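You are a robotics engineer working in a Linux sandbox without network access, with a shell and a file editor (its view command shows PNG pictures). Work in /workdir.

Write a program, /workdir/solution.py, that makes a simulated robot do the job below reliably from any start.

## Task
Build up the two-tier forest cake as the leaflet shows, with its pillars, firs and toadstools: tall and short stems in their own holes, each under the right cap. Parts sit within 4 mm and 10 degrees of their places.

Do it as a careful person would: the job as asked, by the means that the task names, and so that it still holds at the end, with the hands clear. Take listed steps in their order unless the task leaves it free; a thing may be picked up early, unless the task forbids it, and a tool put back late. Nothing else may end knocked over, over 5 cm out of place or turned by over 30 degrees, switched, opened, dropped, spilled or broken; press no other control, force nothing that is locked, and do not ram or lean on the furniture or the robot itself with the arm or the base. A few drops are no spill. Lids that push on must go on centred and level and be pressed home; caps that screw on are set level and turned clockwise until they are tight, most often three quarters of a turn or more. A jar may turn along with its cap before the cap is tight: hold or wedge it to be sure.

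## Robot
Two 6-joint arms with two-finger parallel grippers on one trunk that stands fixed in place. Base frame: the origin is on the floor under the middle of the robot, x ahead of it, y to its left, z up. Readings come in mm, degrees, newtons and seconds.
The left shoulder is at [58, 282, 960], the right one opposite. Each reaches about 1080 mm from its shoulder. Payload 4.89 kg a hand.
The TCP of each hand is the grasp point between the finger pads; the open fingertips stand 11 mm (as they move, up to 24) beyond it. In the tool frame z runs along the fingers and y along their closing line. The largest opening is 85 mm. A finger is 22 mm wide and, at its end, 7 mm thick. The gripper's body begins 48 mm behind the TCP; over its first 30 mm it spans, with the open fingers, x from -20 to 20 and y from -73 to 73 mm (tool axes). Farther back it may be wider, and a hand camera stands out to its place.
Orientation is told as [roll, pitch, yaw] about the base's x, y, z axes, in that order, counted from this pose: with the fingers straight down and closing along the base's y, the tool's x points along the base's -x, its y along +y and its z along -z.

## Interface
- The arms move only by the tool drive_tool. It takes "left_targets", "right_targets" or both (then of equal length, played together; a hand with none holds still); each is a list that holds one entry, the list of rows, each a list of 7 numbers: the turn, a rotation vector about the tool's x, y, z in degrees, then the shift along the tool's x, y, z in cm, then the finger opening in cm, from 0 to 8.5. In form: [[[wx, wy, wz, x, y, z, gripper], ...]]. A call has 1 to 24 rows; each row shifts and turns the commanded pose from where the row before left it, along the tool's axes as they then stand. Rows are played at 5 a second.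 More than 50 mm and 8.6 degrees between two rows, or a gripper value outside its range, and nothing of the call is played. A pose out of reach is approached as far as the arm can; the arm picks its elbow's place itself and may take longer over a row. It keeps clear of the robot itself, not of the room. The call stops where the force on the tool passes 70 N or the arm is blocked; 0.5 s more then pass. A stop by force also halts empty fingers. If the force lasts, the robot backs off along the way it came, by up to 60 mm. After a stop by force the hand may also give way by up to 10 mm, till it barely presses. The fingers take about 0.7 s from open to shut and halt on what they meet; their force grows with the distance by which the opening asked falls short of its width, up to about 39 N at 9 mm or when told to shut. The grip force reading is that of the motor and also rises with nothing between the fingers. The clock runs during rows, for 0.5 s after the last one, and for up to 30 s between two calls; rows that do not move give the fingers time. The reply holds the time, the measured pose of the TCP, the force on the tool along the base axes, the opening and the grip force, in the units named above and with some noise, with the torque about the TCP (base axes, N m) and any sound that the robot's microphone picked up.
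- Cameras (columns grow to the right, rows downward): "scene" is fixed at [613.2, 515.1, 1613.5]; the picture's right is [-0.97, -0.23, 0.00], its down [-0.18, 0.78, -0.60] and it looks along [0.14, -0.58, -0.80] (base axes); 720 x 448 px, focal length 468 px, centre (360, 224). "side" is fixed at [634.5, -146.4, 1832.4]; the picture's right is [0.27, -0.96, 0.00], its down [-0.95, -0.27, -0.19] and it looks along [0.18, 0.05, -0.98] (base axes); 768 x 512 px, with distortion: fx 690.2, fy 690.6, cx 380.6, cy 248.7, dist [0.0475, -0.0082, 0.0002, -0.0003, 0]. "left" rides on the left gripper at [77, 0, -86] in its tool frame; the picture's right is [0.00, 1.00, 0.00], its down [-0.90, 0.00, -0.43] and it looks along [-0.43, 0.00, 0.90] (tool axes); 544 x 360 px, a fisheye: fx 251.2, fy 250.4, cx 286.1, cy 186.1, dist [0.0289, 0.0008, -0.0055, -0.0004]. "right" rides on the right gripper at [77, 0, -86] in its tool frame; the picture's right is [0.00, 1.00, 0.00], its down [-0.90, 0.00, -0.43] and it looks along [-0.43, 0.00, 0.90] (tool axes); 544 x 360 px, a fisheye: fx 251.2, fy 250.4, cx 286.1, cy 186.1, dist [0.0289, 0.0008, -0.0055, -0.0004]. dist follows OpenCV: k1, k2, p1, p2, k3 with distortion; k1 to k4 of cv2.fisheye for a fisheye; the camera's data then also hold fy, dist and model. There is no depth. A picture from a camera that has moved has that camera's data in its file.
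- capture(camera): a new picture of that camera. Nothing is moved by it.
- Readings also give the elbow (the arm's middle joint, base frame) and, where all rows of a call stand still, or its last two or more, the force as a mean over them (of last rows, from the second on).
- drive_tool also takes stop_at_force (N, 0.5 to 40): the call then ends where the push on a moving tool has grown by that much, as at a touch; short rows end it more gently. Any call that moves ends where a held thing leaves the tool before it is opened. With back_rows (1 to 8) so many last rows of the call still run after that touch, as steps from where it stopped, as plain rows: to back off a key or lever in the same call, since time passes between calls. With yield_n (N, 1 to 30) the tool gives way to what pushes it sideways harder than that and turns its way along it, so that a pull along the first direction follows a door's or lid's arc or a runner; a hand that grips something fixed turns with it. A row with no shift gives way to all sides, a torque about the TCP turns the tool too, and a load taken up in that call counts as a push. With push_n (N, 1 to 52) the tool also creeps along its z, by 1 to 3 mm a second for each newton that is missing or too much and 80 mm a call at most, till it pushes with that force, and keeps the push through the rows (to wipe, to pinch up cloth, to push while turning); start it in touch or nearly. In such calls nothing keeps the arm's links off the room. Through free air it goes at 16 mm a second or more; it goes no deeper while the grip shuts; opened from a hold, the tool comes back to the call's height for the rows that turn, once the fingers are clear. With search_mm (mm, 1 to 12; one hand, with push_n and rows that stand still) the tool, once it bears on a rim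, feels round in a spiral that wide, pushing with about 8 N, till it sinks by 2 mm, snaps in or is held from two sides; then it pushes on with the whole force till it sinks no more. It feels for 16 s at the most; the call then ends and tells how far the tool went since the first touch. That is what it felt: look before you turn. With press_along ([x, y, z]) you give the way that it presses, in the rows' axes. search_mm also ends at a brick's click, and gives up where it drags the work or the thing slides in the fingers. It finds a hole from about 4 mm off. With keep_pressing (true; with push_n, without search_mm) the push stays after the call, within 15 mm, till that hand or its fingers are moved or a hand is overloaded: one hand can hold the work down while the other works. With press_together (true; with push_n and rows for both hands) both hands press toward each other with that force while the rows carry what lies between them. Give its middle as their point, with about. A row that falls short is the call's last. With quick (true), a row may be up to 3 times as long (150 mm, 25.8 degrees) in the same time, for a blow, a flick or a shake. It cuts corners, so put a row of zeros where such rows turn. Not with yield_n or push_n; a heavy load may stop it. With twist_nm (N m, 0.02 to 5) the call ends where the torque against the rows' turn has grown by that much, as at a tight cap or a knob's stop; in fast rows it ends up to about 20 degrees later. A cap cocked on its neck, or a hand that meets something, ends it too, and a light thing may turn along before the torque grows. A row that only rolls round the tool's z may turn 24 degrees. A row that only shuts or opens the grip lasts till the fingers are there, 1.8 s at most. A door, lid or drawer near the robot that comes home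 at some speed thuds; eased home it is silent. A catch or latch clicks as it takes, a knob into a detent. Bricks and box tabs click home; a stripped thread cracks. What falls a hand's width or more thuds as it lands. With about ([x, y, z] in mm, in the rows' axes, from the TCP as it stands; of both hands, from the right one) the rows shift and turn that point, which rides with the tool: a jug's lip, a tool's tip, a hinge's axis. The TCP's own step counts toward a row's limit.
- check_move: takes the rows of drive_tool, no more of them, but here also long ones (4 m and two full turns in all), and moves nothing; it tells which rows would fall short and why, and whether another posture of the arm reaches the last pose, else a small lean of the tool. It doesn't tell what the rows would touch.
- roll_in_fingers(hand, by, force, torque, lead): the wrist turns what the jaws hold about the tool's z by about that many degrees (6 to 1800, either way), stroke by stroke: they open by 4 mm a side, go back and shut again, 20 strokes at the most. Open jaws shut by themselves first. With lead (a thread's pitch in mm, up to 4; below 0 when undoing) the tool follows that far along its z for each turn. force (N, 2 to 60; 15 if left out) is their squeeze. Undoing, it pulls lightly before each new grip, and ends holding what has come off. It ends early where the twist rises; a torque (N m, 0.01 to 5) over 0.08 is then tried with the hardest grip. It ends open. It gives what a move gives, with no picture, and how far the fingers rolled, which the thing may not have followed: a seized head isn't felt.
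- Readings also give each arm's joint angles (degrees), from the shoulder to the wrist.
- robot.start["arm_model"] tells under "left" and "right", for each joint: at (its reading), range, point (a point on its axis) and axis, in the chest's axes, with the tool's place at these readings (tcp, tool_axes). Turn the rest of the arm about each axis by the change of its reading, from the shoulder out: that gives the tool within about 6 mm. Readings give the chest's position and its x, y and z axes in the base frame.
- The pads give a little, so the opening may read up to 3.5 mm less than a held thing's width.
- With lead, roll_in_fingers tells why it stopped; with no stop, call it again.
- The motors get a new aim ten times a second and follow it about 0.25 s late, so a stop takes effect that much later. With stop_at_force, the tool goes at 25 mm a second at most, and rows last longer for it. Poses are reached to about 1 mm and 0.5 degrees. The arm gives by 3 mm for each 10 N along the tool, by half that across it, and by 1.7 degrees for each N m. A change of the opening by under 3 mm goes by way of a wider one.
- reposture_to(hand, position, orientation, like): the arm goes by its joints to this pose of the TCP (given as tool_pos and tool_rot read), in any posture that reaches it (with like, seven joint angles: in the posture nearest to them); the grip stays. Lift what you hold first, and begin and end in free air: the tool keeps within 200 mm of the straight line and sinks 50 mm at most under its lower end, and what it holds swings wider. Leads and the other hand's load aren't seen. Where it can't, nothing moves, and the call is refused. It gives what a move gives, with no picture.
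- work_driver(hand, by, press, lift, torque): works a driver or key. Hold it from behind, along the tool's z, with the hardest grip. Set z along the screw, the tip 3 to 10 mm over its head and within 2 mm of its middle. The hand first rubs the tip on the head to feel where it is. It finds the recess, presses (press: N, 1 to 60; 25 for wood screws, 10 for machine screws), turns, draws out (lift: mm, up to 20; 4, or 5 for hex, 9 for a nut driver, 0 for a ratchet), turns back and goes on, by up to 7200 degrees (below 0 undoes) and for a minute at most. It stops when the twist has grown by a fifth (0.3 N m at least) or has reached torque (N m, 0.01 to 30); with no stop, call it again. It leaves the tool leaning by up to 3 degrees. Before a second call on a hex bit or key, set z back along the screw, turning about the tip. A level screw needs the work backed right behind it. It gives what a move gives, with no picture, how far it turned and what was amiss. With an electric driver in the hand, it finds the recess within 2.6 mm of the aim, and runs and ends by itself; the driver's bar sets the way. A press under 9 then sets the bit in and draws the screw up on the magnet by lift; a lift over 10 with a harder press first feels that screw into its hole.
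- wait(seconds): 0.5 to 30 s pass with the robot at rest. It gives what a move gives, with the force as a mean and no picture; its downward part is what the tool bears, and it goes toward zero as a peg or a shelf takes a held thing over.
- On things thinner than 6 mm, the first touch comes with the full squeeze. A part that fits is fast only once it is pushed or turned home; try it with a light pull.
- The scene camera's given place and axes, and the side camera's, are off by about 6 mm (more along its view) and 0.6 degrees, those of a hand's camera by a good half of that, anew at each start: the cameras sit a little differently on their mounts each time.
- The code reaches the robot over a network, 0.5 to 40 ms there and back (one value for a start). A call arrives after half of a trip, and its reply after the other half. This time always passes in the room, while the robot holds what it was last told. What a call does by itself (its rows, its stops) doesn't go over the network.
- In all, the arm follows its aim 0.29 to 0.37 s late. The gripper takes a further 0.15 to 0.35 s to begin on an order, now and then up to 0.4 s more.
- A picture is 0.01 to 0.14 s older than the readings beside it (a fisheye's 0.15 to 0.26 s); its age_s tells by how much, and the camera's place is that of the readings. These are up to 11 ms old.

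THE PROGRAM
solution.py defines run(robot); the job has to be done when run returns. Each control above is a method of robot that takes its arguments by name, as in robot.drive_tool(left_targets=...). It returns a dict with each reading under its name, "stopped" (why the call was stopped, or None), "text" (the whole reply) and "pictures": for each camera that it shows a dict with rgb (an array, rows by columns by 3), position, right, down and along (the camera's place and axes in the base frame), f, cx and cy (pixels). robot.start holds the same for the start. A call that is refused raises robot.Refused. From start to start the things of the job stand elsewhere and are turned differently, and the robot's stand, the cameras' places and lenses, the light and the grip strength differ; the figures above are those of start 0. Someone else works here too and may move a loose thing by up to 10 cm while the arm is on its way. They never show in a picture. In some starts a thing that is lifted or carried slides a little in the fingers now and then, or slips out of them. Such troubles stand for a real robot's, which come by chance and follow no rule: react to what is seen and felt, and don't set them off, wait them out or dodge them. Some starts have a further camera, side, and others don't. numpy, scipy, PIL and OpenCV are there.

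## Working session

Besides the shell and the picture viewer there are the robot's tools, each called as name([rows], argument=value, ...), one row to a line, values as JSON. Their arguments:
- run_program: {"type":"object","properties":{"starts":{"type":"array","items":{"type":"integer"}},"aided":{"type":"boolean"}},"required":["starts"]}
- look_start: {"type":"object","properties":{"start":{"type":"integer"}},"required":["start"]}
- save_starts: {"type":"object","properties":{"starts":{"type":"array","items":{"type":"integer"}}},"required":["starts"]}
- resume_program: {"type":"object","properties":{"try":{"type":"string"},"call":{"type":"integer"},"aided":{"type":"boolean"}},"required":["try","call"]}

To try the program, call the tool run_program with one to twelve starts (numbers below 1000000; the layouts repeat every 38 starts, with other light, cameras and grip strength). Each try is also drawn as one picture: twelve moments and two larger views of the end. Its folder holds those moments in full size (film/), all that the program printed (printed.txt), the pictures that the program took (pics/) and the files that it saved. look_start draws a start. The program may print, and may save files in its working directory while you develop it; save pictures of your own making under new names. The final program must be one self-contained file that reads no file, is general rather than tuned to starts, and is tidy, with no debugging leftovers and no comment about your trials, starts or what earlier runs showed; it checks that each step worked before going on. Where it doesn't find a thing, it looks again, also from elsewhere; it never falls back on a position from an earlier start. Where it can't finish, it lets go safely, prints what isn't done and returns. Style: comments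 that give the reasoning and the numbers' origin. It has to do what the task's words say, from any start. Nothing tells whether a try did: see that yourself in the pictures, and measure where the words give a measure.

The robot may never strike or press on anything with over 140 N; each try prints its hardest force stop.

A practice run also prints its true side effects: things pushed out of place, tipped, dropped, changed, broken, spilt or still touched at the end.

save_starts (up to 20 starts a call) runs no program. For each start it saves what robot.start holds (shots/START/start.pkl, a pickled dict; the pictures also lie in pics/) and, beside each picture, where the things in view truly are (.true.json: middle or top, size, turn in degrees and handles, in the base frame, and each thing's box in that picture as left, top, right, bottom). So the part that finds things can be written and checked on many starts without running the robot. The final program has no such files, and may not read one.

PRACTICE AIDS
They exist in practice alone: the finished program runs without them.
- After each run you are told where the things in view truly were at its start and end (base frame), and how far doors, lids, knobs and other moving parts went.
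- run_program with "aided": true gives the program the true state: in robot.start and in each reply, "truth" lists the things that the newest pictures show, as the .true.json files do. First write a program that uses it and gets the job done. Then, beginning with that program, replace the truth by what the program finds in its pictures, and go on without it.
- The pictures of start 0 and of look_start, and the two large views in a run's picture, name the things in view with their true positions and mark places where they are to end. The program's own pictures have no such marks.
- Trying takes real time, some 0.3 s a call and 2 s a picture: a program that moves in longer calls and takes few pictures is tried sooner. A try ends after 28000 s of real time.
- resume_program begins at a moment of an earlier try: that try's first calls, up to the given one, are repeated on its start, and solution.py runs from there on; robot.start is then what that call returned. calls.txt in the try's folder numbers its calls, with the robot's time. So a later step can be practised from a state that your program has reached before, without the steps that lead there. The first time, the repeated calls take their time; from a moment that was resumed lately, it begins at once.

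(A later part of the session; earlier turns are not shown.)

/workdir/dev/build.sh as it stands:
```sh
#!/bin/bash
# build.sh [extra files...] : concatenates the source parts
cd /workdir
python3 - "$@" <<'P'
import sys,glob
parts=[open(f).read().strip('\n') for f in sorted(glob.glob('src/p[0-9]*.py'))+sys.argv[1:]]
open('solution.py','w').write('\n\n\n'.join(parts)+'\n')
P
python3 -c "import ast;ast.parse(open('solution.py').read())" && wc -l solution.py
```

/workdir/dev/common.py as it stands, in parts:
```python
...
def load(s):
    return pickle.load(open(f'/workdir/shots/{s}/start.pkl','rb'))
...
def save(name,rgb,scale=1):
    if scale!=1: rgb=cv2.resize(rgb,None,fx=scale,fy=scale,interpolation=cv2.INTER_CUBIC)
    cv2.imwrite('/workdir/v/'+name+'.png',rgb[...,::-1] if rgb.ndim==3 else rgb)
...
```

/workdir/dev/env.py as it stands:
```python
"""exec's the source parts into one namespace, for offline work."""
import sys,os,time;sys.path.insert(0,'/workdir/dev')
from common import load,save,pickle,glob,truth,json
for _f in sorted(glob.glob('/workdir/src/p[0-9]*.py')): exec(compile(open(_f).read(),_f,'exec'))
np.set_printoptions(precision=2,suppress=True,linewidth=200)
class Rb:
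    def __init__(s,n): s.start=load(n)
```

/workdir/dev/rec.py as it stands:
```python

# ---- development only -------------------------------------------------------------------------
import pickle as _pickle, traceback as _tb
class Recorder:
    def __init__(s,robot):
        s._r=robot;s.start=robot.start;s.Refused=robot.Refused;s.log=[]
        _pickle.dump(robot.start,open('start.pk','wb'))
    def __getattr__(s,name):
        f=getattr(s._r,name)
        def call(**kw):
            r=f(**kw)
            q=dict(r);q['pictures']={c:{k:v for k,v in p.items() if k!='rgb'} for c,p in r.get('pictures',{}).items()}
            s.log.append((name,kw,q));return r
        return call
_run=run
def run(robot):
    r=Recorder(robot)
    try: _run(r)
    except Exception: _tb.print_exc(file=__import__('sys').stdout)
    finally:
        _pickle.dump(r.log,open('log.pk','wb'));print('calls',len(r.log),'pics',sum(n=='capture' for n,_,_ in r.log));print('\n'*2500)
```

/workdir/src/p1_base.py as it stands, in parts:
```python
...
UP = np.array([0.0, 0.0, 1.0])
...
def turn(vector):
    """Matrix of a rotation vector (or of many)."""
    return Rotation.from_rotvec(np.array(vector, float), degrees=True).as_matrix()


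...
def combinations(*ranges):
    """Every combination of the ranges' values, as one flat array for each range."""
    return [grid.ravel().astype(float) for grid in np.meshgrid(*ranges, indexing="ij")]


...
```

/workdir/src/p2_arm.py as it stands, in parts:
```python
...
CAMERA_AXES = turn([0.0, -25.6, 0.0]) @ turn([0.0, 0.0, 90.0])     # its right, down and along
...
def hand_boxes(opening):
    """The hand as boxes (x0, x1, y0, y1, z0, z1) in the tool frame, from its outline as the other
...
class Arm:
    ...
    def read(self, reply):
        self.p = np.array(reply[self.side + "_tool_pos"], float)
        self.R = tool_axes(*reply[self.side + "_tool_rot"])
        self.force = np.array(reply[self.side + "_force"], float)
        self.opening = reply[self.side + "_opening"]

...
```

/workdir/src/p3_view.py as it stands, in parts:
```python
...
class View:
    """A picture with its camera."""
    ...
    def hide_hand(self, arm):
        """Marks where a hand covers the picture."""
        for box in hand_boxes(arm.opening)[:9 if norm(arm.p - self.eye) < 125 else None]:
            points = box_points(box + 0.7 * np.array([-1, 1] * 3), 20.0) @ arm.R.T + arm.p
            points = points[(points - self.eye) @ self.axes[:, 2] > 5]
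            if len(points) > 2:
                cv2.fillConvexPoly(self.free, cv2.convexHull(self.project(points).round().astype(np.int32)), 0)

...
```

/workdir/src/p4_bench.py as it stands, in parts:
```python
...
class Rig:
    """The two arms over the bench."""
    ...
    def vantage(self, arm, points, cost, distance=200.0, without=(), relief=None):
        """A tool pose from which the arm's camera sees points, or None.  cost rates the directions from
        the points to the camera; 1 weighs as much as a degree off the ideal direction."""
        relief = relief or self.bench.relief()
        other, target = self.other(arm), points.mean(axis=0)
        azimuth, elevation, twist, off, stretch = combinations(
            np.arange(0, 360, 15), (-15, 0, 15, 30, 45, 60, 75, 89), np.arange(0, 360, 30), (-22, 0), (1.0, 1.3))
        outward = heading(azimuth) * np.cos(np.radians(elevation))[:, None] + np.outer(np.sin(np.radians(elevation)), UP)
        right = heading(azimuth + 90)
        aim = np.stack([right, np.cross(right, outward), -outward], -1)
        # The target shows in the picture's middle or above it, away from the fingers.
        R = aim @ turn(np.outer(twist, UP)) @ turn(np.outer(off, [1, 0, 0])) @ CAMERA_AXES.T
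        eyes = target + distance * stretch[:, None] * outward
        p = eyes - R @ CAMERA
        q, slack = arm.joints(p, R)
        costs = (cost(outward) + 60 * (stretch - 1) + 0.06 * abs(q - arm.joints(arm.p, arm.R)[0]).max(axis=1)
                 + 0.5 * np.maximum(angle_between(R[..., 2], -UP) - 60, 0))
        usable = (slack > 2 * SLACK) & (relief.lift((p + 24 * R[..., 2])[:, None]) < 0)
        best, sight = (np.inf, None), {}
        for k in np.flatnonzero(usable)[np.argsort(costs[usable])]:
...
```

run_program(starts=[2,22,30], aided=true)

```text
start 2: the program ran to its end; ended at 86 s after 63 calls; force stops 0; side effects: none; picture: runs/008_start2/film.png
truly, at the start (base frame, mm): forest cake middle [807.0, -75.0, 780.0], turned -94.0 degrees; cake pillar middle [898.0, 280.0, 801.0], turned -90.0 degrees; cake pillar middle [898.0, 230.0, 801.0], turned -90.0 degrees; cake pillar middle [898.0, 180.0, 801.0], turned -90.0 degrees; cake pillar middle [898.0, 130.0, 801.0], turned -90.0 degrees; small cake tier middle [877.0, -361.0, 791.0], turned -170.0 degrees; tall toadstool stem middle [798.0, 230.0, 788.0], turned -90.0 degrees; red toadstool cap middle [733.0, -312.0, 758.0], turned -86.0 degrees; short toadstool stem middle [767.0, 356.0, 761.0], turned 164.0 degrees; yellow toadstool cap middle [669.0, -381.0, 759.0], turned -86.0 degrees; short toadstool stem middle [705.0, 134.0, 761.0], turned -27.0 degrees; brown toadstool cap middle [741.0, -440.0, 758.0], turned -86.0 degrees; tall toadstool stem middle [798.0, 130.0, 788.0], turned -90.0 degrees; yellow toadstool cap middle [673.0, -445.0, 759.0], turned -86.0 degrees; short toadstool stem middle [714.0, 188.0, 761.0], turned -41.0 degrees; brown toadstool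 cap middle [665.0, -317.0, 758.0], turned -86.0 degrees
truly, at the end (base frame, mm): forest cake middle [807.0, -75.0, 780.0], turned -94.0 degrees; cake pillar middle [898.0, 280.0, 801.0], turned -90.0 degrees; cake pillar middle [898.0, 230.0, 801.0], turned -90.0 degrees; cake pillar middle [898.0, 180.0, 801.0], turned -90.0 degrees; cake pillar middle [898.0, 130.0, 801.0], turned -90.0 degrees; small cake tier middle [877.0, -361.0, 791.0], turned -170.0 degrees; tall toadstool stem middle [798.0, 230.0, 788.0], turned -90.0 degrees; red toadstool cap middle [733.0, -312.0, 758.0], turned -86.0 degrees; short toadstool stem middle [767.0, 356.0, 761.0], turned 164.0 degrees; yellow toadstool cap middle [669.0, -381.0, 759.0], turned -86.0 degrees; short toadstool stem middle [705.0, 134.0, 761.0], turned -27.0 degrees; brown toadstool cap middle [741.0, -440.0, 758.0], turned -86.0 degrees; tall toadstool stem middle [798.0, 130.0, 788.0], turned -90.0 degrees; yellow toadstool cap middle [673.0, -445.0, 759.0], turned -86.0 degrees; short toadstool stem middle [714.0, 188.0, 761.0], turned -41.0 degrees; brown toadstool cap middle [665.0, -317.0, 758.0], turned -86.0 degrees

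start 22: the program ran to its end; ended at 85 s after 63 calls; force stops 0; side effects: none; picture: runs/008_start22/film.png
truly, at the start (base frame, mm): forest cake middle [813.0, -135.0, 780.0], turned -90.0 degrees; cake pillar middle [963.0, 222.0, 801.0], turned -100.0 degrees; cake pillar middle [954.0, 173.0, 801.0], turned -100.0 degrees; cake pillar middle [946.0, 123.0, 801.0], turned -100.0 degrees; cake pillar middle [938.0, 74.0, 801.0], turned -100.0 degrees; small cake tier middle [909.0, -433.0, 791.0], turned 88.0 degrees; tall toadstool stem middle [856.0, 190.0, 788.0], turned -100.0 degrees; red toadstool cap middle [743.0, -362.0, 758.0], turned -69.0 degrees; short toadstool stem middle [738.0, 310.0, 761.0], turned 180.0 degrees; yellow toadstool cap middle [703.0, -446.0, 759.0], turned -69.0 degrees; short toadstool stem middle [790.0, 99.0, 777.0], turned -100.0 degrees; brown toadstool cap middle [789.0, -481.0, 758.0], turned -69.0 degrees; tall toadstool stem middle [815.0, 61.0, 772.0], turned -128.0 degrees; yellow toadstool cap middle [743.0, -525.0, 759.0], turned -134.0 degrees; short toadstool stem middle [798.0, 149.0, 777.0], turned -100.0 degrees; brown toadstool cap middle [659.0, -400.0, 758.0], turned 169.0 degrees
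truly, at the end (base frame, mm): forest cake middle [813.0, -135.0, 780.0], turned -90.0 degrees; cake pillar middle [963.0, 222.0, 801.0], turned -100.0 degrees; cake pillar middle [954.0, 173.0, 801.0], turned -100.0 degrees; cake pillar middle [946.0, 123.0, 801.0], turned -100.0 degrees; cake pillar middle [938.0, 74.0, 801.0], turned -100.0 degrees; small cake tier middle [909.0, -433.0, 791.0], turned 88.0 degrees; tall toadstool stem middle [856.0, 190.0, 788.0], turned -100.0 degrees; red toadstool cap middle [743.0, -362.0, 758.0], turned -69.0 degrees; short toadstool stem middle [738.0, 310.0, 761.0], turned 180.0 degrees; yellow toadstool cap middle [703.0, -446.0, 759.0], turned -69.0 degrees; short toadstool stem middle [790.0, 99.0, 777.0], turned -100.0 degrees; brown toadstool cap middle [789.0, -481.0, 758.0], turned -69.0 degrees; tall toadstool stem middle [815.0, 61.0, 772.0], turned -128.0 degrees; yellow toadstool cap middle [743.0, -525.0, 759.0], turned -134.0 degrees; short toadstool stem middle [798.0, 149.0, 777.0], turned -100.0 degrees; brown toadstool cap middle [659.0, -400.0, 758.0], turned 169.0 degrees

start 30: the program ran to its end; ended at 88 s after 64 calls; force stops 0; side effects: none; picture: runs/008_start30/film.png
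truly, at the start (base frame, mm): forest cake middle [873.0, -128.0, 780.0], turned -93.0 degrees; cake pillar middle [948.0, 230.0, 801.0], turned -90.0 degrees; cake pillar middle [948.0, 180.0, 801.0], turned -90.0 degrees; cake pillar middle [948.0, 130.0, 801.0], turned -90.0 degrees; cake pillar middle [948.0, 80.0, 801.0], turned -90.0 degrees; small cake tier middle [949.0, -393.0, 791.0], turned 35.0 degrees; tall toadstool stem middle [848.0, 180.0, 788.0], turned -90.0 degrees; red toadstool cap middle [794.0, -338.0, 758.0], turned -90.0 degrees; short toadstool stem middle [781.0, 278.0, 761.0], turned 70.0 degrees; yellow toadstool cap middle [726.0, -402.0, 759.0], turned -90.0 degrees; short toadstool stem middle [798.0, 80.0, 777.0], turned -90.0 degrees; brown toadstool cap middle [794.0, -466.0, 758.0], turned -90.0 degrees; tall toadstool stem middle [848.0, 80.0, 788.0], turned -90.0 degrees; yellow toadstool cap middle [829.0, -544.0, 751.0], turned -81.0 degrees; short toadstool stem middle [764.0, 155.0, 761.0], turned 135.0 degrees; brown toadstool cap middle [726.0, -338.0, 758.0], turned -90.0 degrees
truly, at the end (base frame, mm): forest cake middle [873.0, -128.0, 780.0], turned -93.0 degrees; cake pillar middle [948.0, 230.0, 801.0], turned -90.0 degrees; cake pillar middle [948.0, 180.0, 801.0], turned -90.0 degrees; cake pillar middle [948.0, 130.0, 801.0], turned -90.0 degrees; cake pillar middle [948.0, 80.0, 801.0], turned -90.0 degrees; small cake tier middle [949.0, -393.0, 791.0], turned 35.0 degrees; tall toadstool stem middle [848.0, 180.0, 788.0], turned -90.0 degrees; red toadstool cap middle [794.0, -338.0, 758.0], turned -90.0 degrees; short toadstool stem middle [781.0, 278.0, 761.0], turned 70.0 degrees; yellow toadstool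 cap middle [726.0, -402.0, 759.0], turned -90.0 degrees; short toadstool stem middle [798.0, 80.0, 777.0], turned -90.0 degrees; brown toadstool cap middle [794.0, -466.0, 758.0], turned -90.0 degrees; tall toadstool stem middle [848.0, 80.0, 788.0], turned -90.0 degrees; yellow toadstool cap middle [829.0, -544.0, 751.0], turned -81.0 degrees; short toadstool stem middle [764.0, 155.0, 761.0], turned 135.0 degrees; brown toadstool cap middle [726.0, -338.0, 758.0], turned -90.0 degrees
```

```bash
cd /workdir; ls runs
```

```text
003_start0
004_start0
005_start34
006_start34
007_start34
008_start2
008_start22
008_start30
```

```bash
cd /workdir; for s in 2 22 30; do grep -v '^$' runs/008_start$s/printed.txt | cut -c1-400; done; ls -la --time-style=full-iso runs/008_start*/log.pk; cat >> dev/env.py <<'E'
def read_run(d):
    """start, and the log with pictures put back."""
    d=d if d.startswith('/') else '/workdir/runs/'+d
    st=pickle.load(open(d+'/start.pk','rb'));log=pickle.load(open(d+'/log.pk','rb'))
    for k,(n,kw,r) in enumerate(log,1):
        for c,p in r['pictures'].items(): p['rgb']=cv2.imread(f'{d}/pics/{k:03d}_{c}.png')[...,::-1].copy()
    return st,log
class Replay:
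    class Refused(Exception): pass
    def __init__(s,d): s.start,s.log=read_run(d);s.k=0
    def __getattr__(s,name):
        def call(**kw):
            n,k,r=s.log[s.k];s.k+=1;assert n==name,(s.k,n,name);return r
        return call
def all_views(d):
    """A rig and (arm, view, call) for every capture of a run."""
    r=Replay(d);rig=Rig(r);out=[]
    for k,(n,kw,q) in enumerate(r.log,1):
        for a in rig.arms: a.read(q)
        if n=='capture':
            a=rig.arms[kw['camera']=='right'];v=View(q['pictures'][a.side]);v.hide_hand(a)
            v.hands=[(hand_boxes(b.opening)[:9 if b is a else None],b.p,b.R) for b in rig.arms];out.append((a,v,k))
    return r,rig,out
def sheet(ims,n):
    ims=list(ims);ims+=[ims[0]*0]*(-len(ims)%n)
    return np.vstack([np.hstack(ims[i:i+n]) for i in range(0,len(ims),n)])
E
python3 - <<'E'
exec(open('/workdir/dev/env.py').read())
r,rig,vs=all_views('008_start30')
save('a',sheet([v.picture['rgb'] for _,v,_ in vs],4),.85)
E
```

```text
cake [810. -76.] 0.45227012
[808. -71. 266.] 0.5954022
(array([807.53690266, -75.35627726, 265.93674949]), np.float64(0.35282397219036454)) [-0.87287045 -4.14728248  1.64980745  0.1243501   0.0122387   0.03626989] [-2.19065421  2.18023824 -3.90761896 -0.44882085 -0.12684054  0.48896695]
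[{'name': 'forest cake', 'centre': [807.0, -75.0, 780.0], 'size': [300.0, 300.0, 81.0], 'yaw': -94.0, 'tilt': 0, 'foot_top_z': [740.0, 821.0]}]
calls 63 pics 20
cake [ 814. -132.] 0.43280533
[ 817. -136.  270.] 0.73507
(array([ 813.00027543, -134.50532098,  269.82222158]), np.float64(0.3039369764296822)) [ 1.79811403 -0.62903743 -4.42024457  0.13816456  0.28302665  0.06938663] [-5.2709897  -0.1504949   1.64517083  0.02385916 -0.31288548  0.35902844]
[{'name': 'forest cake', 'centre': [813.0, -135.0, 780.0], 'size': [300.0, 300.0, 81.0], 'yaw': -90.0, 'tilt': 0, 'foot_top_z': [740.0, 821.0]}]
calls 63 pics 20
cake [ 870. -128.] 0.5282771
[ 872. -126.  268.] 0.6187806
(array([ 873.30083366, -128.03800614,  267.10773417]), np.float64(0.27435023498294697)) [ 1.32524152  3.4135618   4.90894031 -0.08095822 -0.35638298  0.15382302] [-0.08714886  1.90614845 -1.51416535 -0.07656453 -0.07117447 -0.04186028]
[{'name': 'forest cake', 'centre': [873.0, -128.0, 780.0], 'size': [300.0, 300.0, 81.0], 'yaw': -93.0, 'tilt': 0, 'foot_top_z': [740.0, 821.0]}]
calls 64 pics 20
-rw-r--r-- 1 agent agent 260001 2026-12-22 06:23:21.048889253 +0000 runs/008_start2/log.pk
-rw-r--r-- 1 agent agent 260880 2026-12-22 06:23:21.720889285 +0000 runs/008_start22/log.pk
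-rw-r--r-- 1 agent agent 266709 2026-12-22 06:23:24.079190249 +0000 runs/008_start30/log.pk[ WARN:0@0.432] global loadsave.cpp:275 findDecoder imread_('/workdir/runs/008_start30/pics/009_left.png'): can't open/read file: check file path/integrity
Traceback (most recent call last):
  File "<stdin>", line 2, in <module>
  File "<string>", line 24, in all_views
  File "<string>", line 17, in __init__
  File "<string>", line 13, in read_run
TypeError: 'NoneType' object is not subscriptable
```

View /workdir/v/a.png

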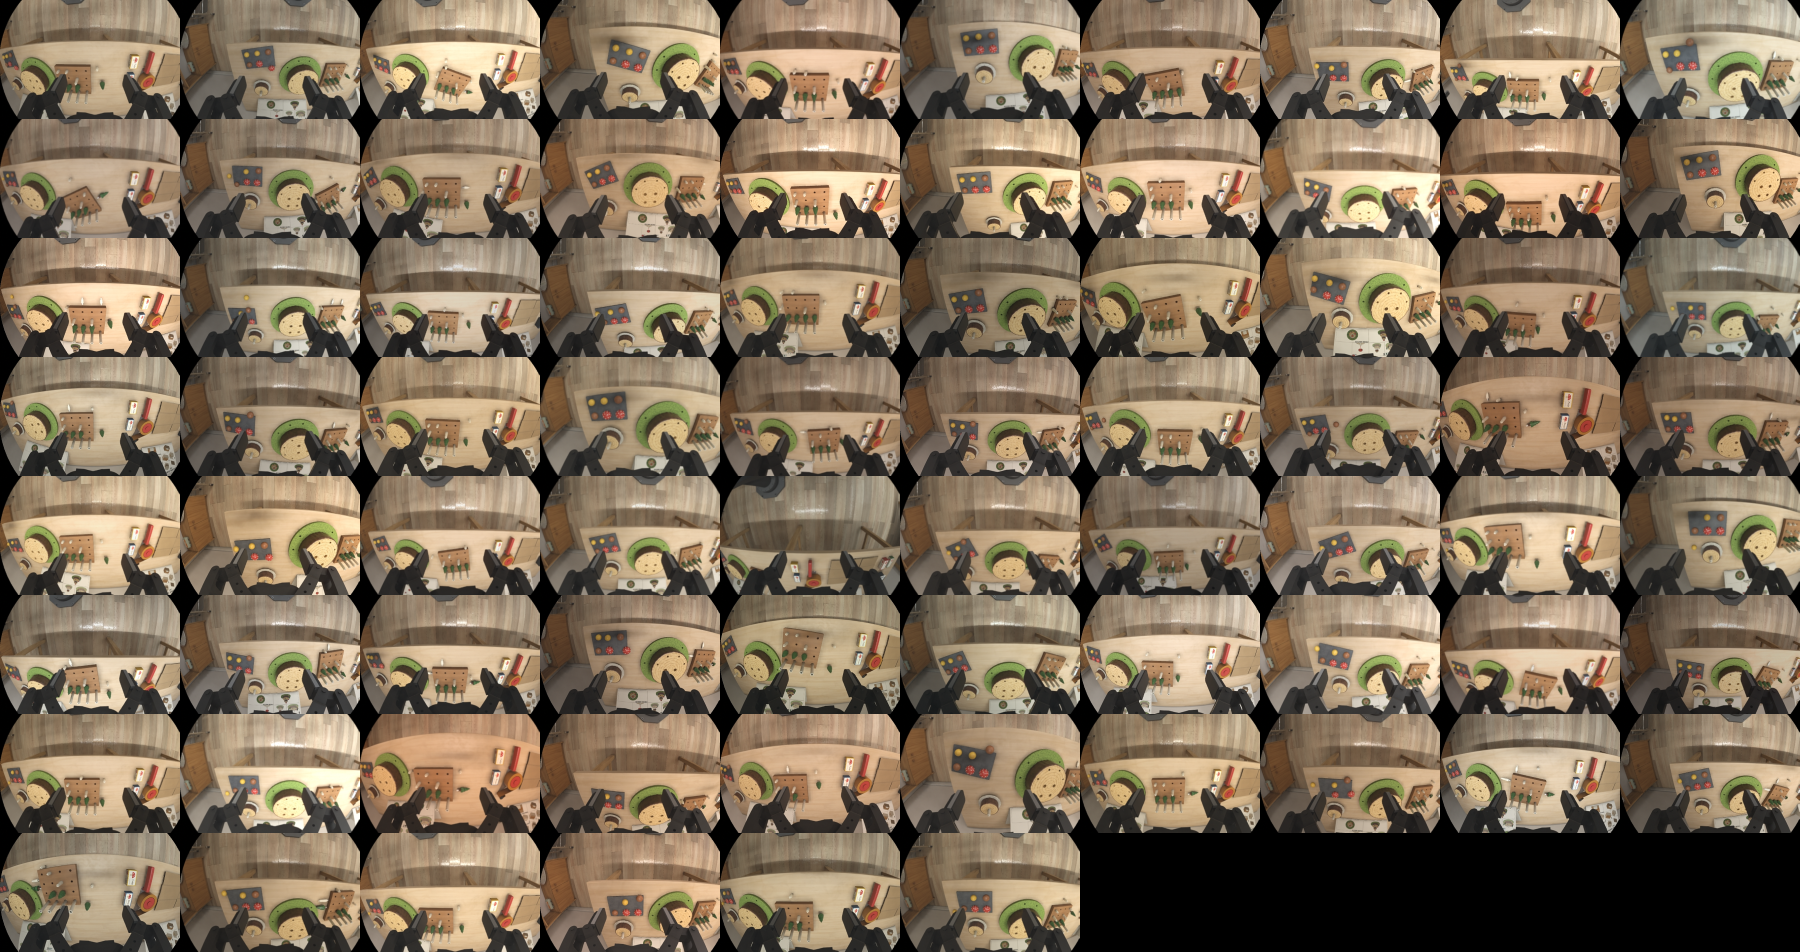

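```bash
cd /workdir; ls runs/008_start30/pics | grep png | tr '\n' ' '; grep capture runs/008_start30/calls.txt | tr '\n' ';'; head -12 runs/008_start30/calls.txt; python3 - <<'E'
import pickle
log=pickle.load(open('/workdir/runs/008_start30/log.pk','rb'))
print([(k,n,list(r['pictures'])) for k,(n,kw,r) in enumerate(log,1)][:14])
print(log[0][2]['text']); print(log[0][2].keys())
E
```

```text
000_left.png 000_right.png 000_scene.png 000_side.png 003_left.png 006_right.png 010_left.png 013_left.png 017_left.png 021_left.png 024_left.png 028_left.png 031_left.png 035_left.png 038_left.png 044_right.png 048_right.png 051_right.png 056_right.png 060_right.png 063_right.png 067_right.png 071_right.png 074_right.png 3 2.5 s capture;6 4.8 s capture;9 9.3 s capture;12 12.8 s capture;15 18.3 s capture;18 22.6 s capture;21 26.5 s capture;24 29.8 s capture;27 33.5 s capture;30 36.5 s capture;33 40.2 s capture;38 49.7 s capture;41 53.0 s capture;44 56.3 s capture;48 63.6 s capture;51 67.5 s capture;54 71.0 s capture;57 75.5 s capture;60 80.8 s capture;63 84.7 s capture;1 1.7 s drive_tool
2 2.5 s drive_tool
3 2.5 s capture
4 4.0 s drive_tool
5 4.8 s drive_tool
6 4.8 s capture
7 8.5 s drive_tool
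8 9.3 s drive_tool
9 9.3 s capture
10 12.0 s drive_tool
11 12.8 s drive_tool
12 12.8 s capture
[(1, 'drive_tool', []), (2, 'drive_tool', []), (3, 'capture', ['left']), (4, 'drive_tool', []), (5, 'drive_tool', []), (6, 'capture', ['right']), (7, 'drive_tool', []), (8, 'drive_tool', []), (9, 'capture', ['left']), (10, 'drive_tool', []), (11, 'drive_tool', []), (12, 'capture', ['left']), (13, 'drive_tool', []), (14, 'drive_tool', [])]
clock: 1.7
left_tool_pos: [698.6, 99.8, 1059.2]
left_tool_rot: [0.1, 0.1, -0.1]
left_force: [-0.5, 0.2, 0.1]
left_torque: [0.0, -0.04, 0.0]
left_opening: 84.9
left_grip_force: 0.0
left_joint angles: [15.9, 29.8, 0.0, 64.2, 93.9, 90.1, 15.8]
left_elbow: [260.7, 357.7, 1328.1]
right_tool_pos: [574.7, -218.3, 1061.3]
right_tool_rot: [0.0, 0.0, -0.1]
right_force: [-0.5, 0.7, 0.6]
right_torque: [-0.01, 0.02, -0.02]
right_opening: 85.3
right_grip_force: 0.1
right_joint angles: [7.4, 7.1, 0.0, 94.4, 101.5, 90.0, 7.4]
right_elbow: [111.0, -407.5, 1381.8]
left joints allow a turn about the tool's z of: [190.0, -160.0]
chest position: [-0.1, -0.1, 959.9]
chest axes: [[1.0, -0.0001, 0.0001], [0.0001, 1.0, -0.0001], [-0.0001, 0.0001, 1.0]]
dict_keys(['stopped', 'text', 'clock', 'left_tool_pos', 'left_tool_rot', 'left_force', 'left_torque', 'left_opening', 'left_grip_force', 'left_joint angles', 'left_elbow', 'right_tool_pos', 'right_tool_rot', 'right_force', 'right_torque', 'right_opening', 'right_grip_force', 'right_joint angles', 'right_elbow', "left joints allow a turn about the tool's z of", 'chest position', 'chest axes', 'truth', 'pictures'])
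```

```bash
cd /workdir; python3 - <<'E'
s=open('dev/env.py').read()
s=s.replace("""    for k,(n,kw,r) in enumerate(log,1):
        for c,p in r['pictures'].items(): p['rgb']=cv2.imread(f'{d}/pics/{k:03d}_{c}.png')[...,::-1].copy()""","""    fs=iter(sorted((f for f in glob.glob(d+'/pics/*.png') if '/000_' not in f),key=lambda f:int(os.path.basename(f).split('_')[0])))
    for n,kw,r in log:
        for c,p in r['pictures'].items():
            f=next(fs);assert f.endswith(c+'.png');p['rgb']=cv2.imread(f)[...,::-1].copy()""")
open('dev/env.py','w').write(s)
E
python3 - <<'E'
exec(open('/workdir/dev/env.py').read())
r,rig,vs=all_views('008_start30')
save('a',sheet([v.picture['rgb'] for _,v,_ in vs],4),.85)
E
```

```text
Traceback (most recent call last):
  File "<stdin>", line 2, in <module>
  File "<string>", line 28, in all_views
  File "/workdir/src/p2_arm.py", line 68, in read
    self.p = np.array(reply[self.side + "_tool_pos"], float)
                      ~~~~~^^^^^^^^^^^^^^^^^^^^^^^^^
KeyError: 'left_tool_pos'
```

View /workdir/v/a.png

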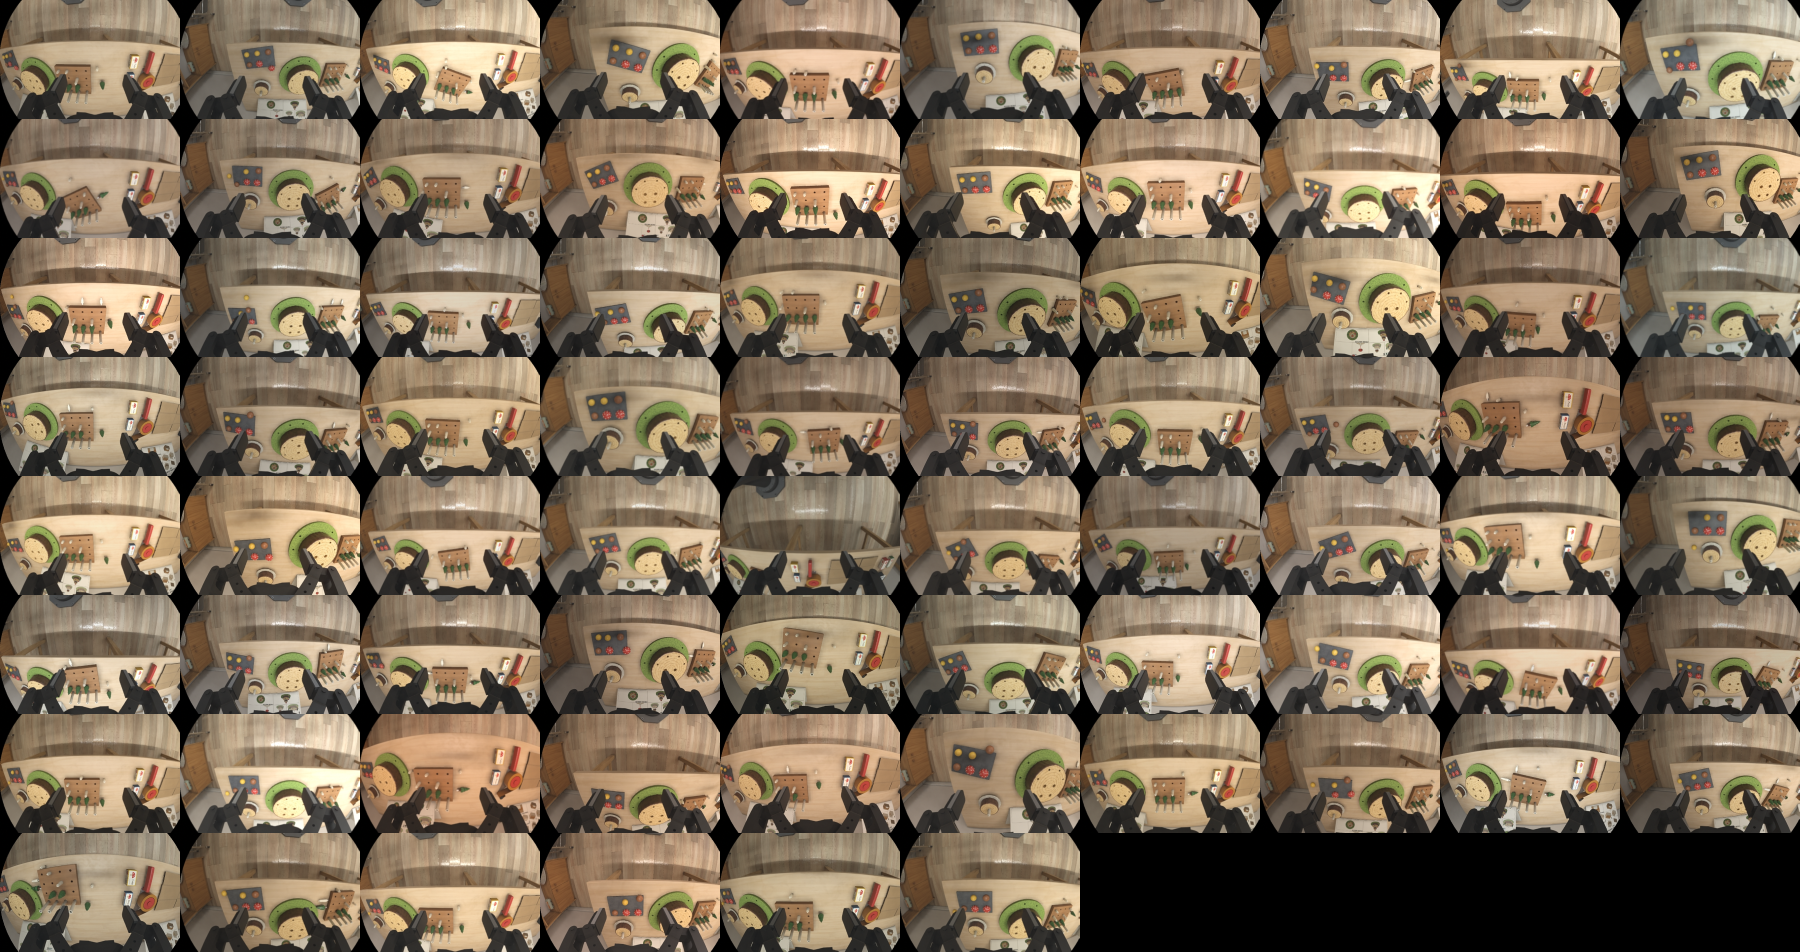

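```bash
cd /workdir; sed -i "s/        for a in rig.arms: a.read(q)/        if 'left_tool_pos' in q: [a.read(q) for a in rig.arms]/" dev/env.py; rm v/a.png
python3 - <<'E'
exec(open('/workdir/dev/env.py').read())
r,rig,vs=all_views('008_start30')
save('a',sheet([v.picture['rgb'] for _,v,_ in vs],4),.85)
E
```

```text
(no output)
```

View /workdir/v/a.png

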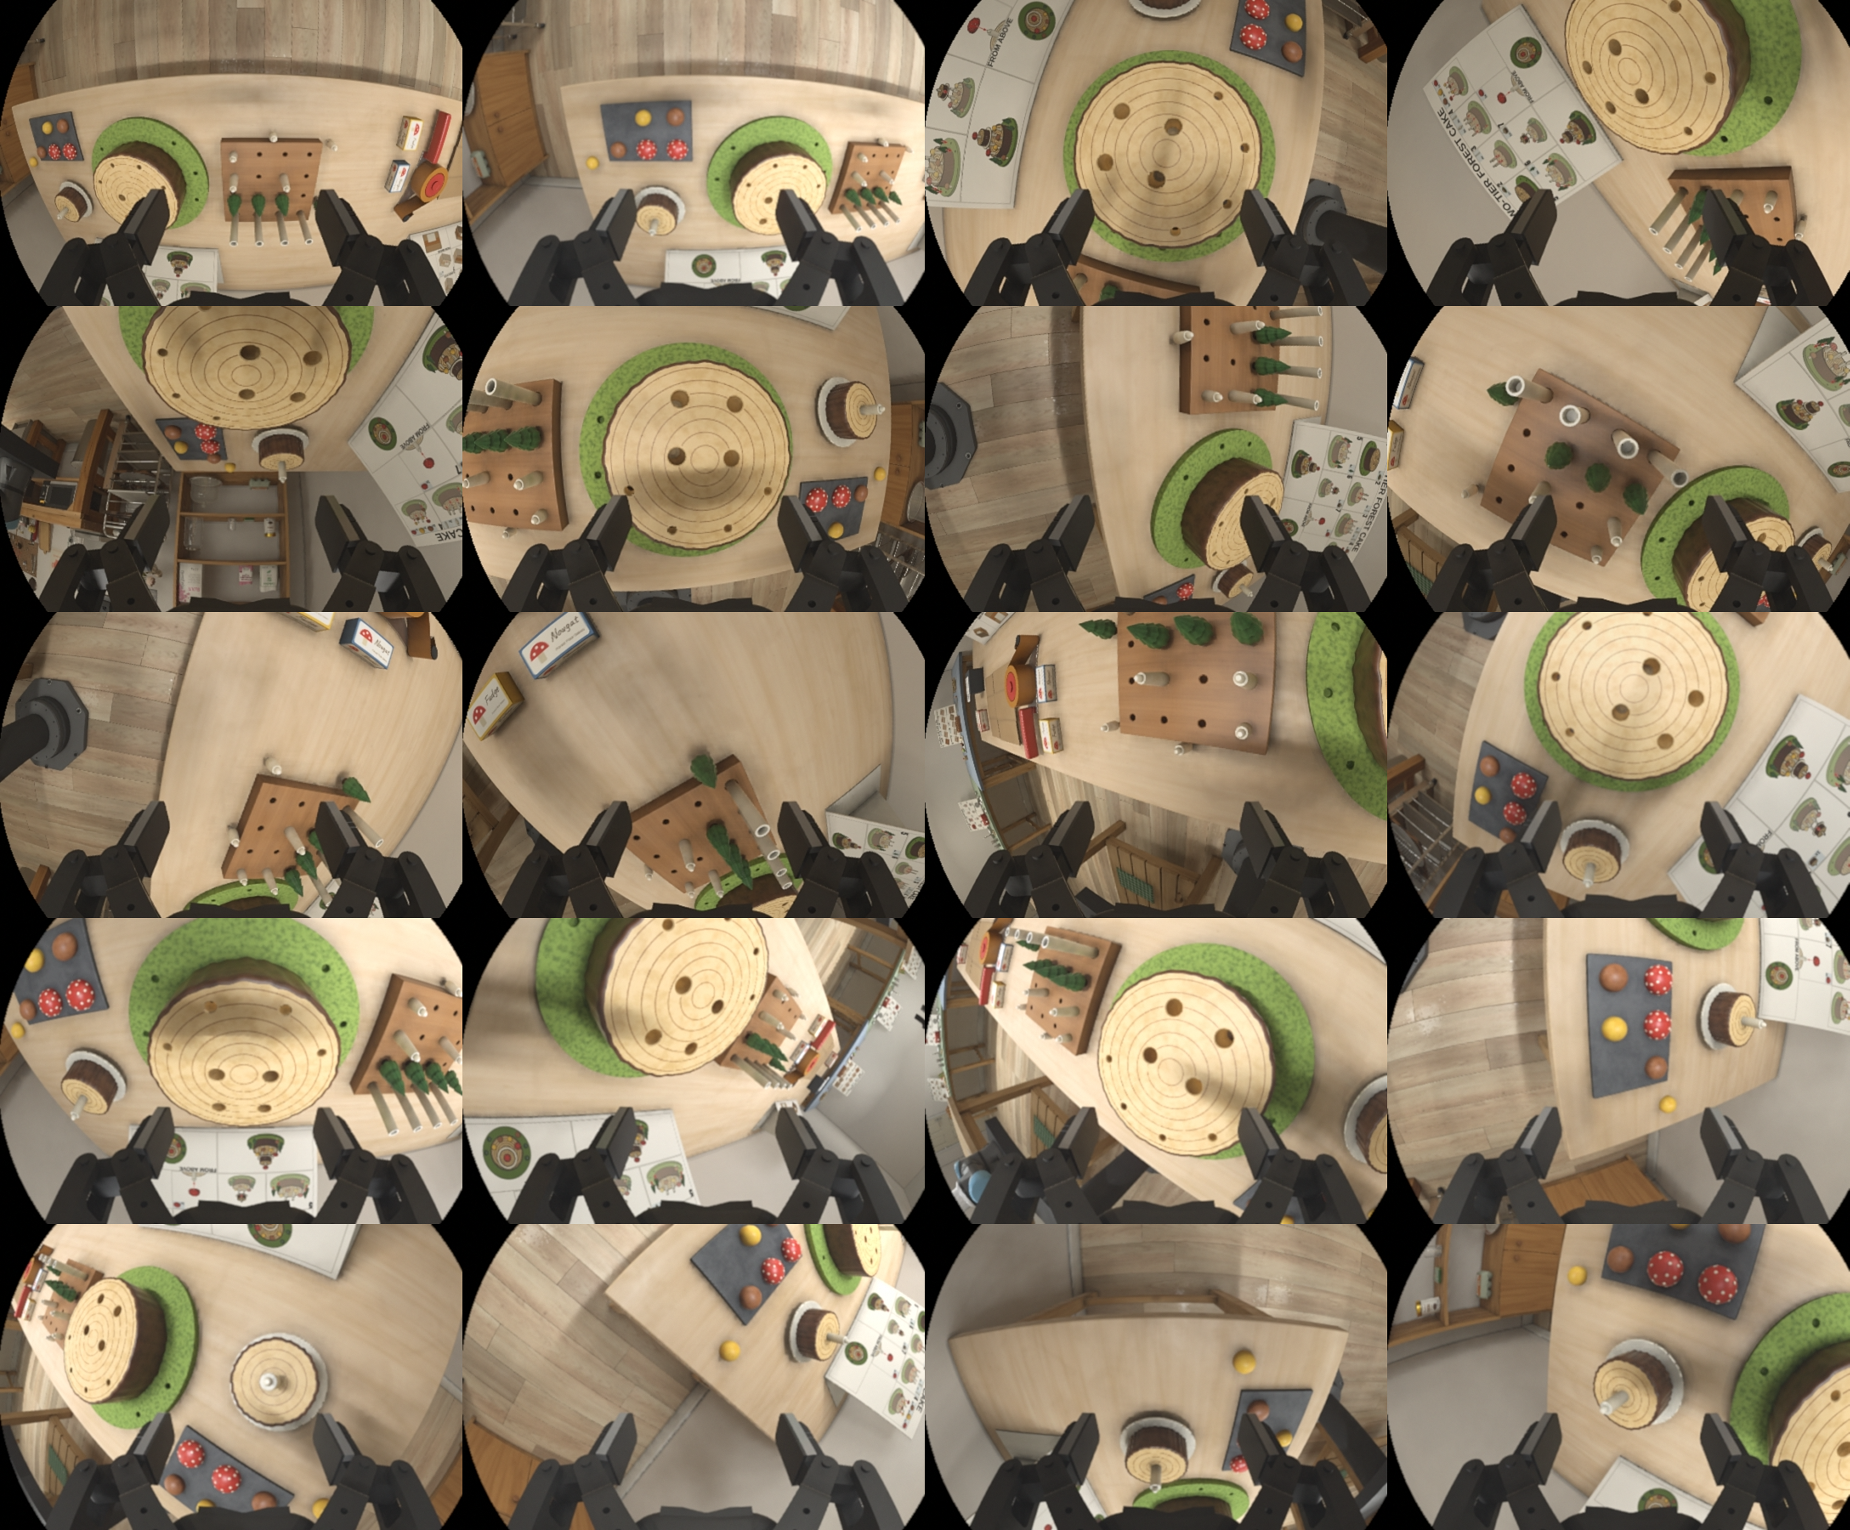

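```bash
cd /workdir; python3 - <<'E'
s=open('src/p4_bench.py').read()
s=s.replace('''azimuth, elevation, twist, off, stretch = combinations(
            np.arange(0, 360, 15), (-15, 0, 15, 30, 45, 60, 75, 89), np.arange(0, 360, 30), (-22, 0), (1.0, 1.3))''','''azimuth, elevation, twist, stretch = combinations(
            np.arange(0, 360, 15), (-15, 0, 15, 30, 45, 60, 75, 89), np.arange(0, 360, 20), (1.0, 1.3))''')
s=s.replace('''        # The target shows in the picture's middle or above it, away from the fingers.
        R = aim @ turn(np.outer(twist, UP)) @ turn(np.outer(off, [1, 0, 0])) @ CAMERA_AXES.T''','''        # The target shows a little above the picture's middle, away from the fingers.
        R = aim @ turn(np.outer(twist, UP)) @ turn([-8.0, 0.0, 0.0]) @ CAMERA_AXES.T''')
open('src/p4_bench.py','w').write(s)
E
dev/build.sh dev/survey0.py dev/rec.py; (sleep 60; top -bn1 | head -15 > /tmp/top.txt) > /dev/null 2>&1 &
```

```text
857 solution.py
```

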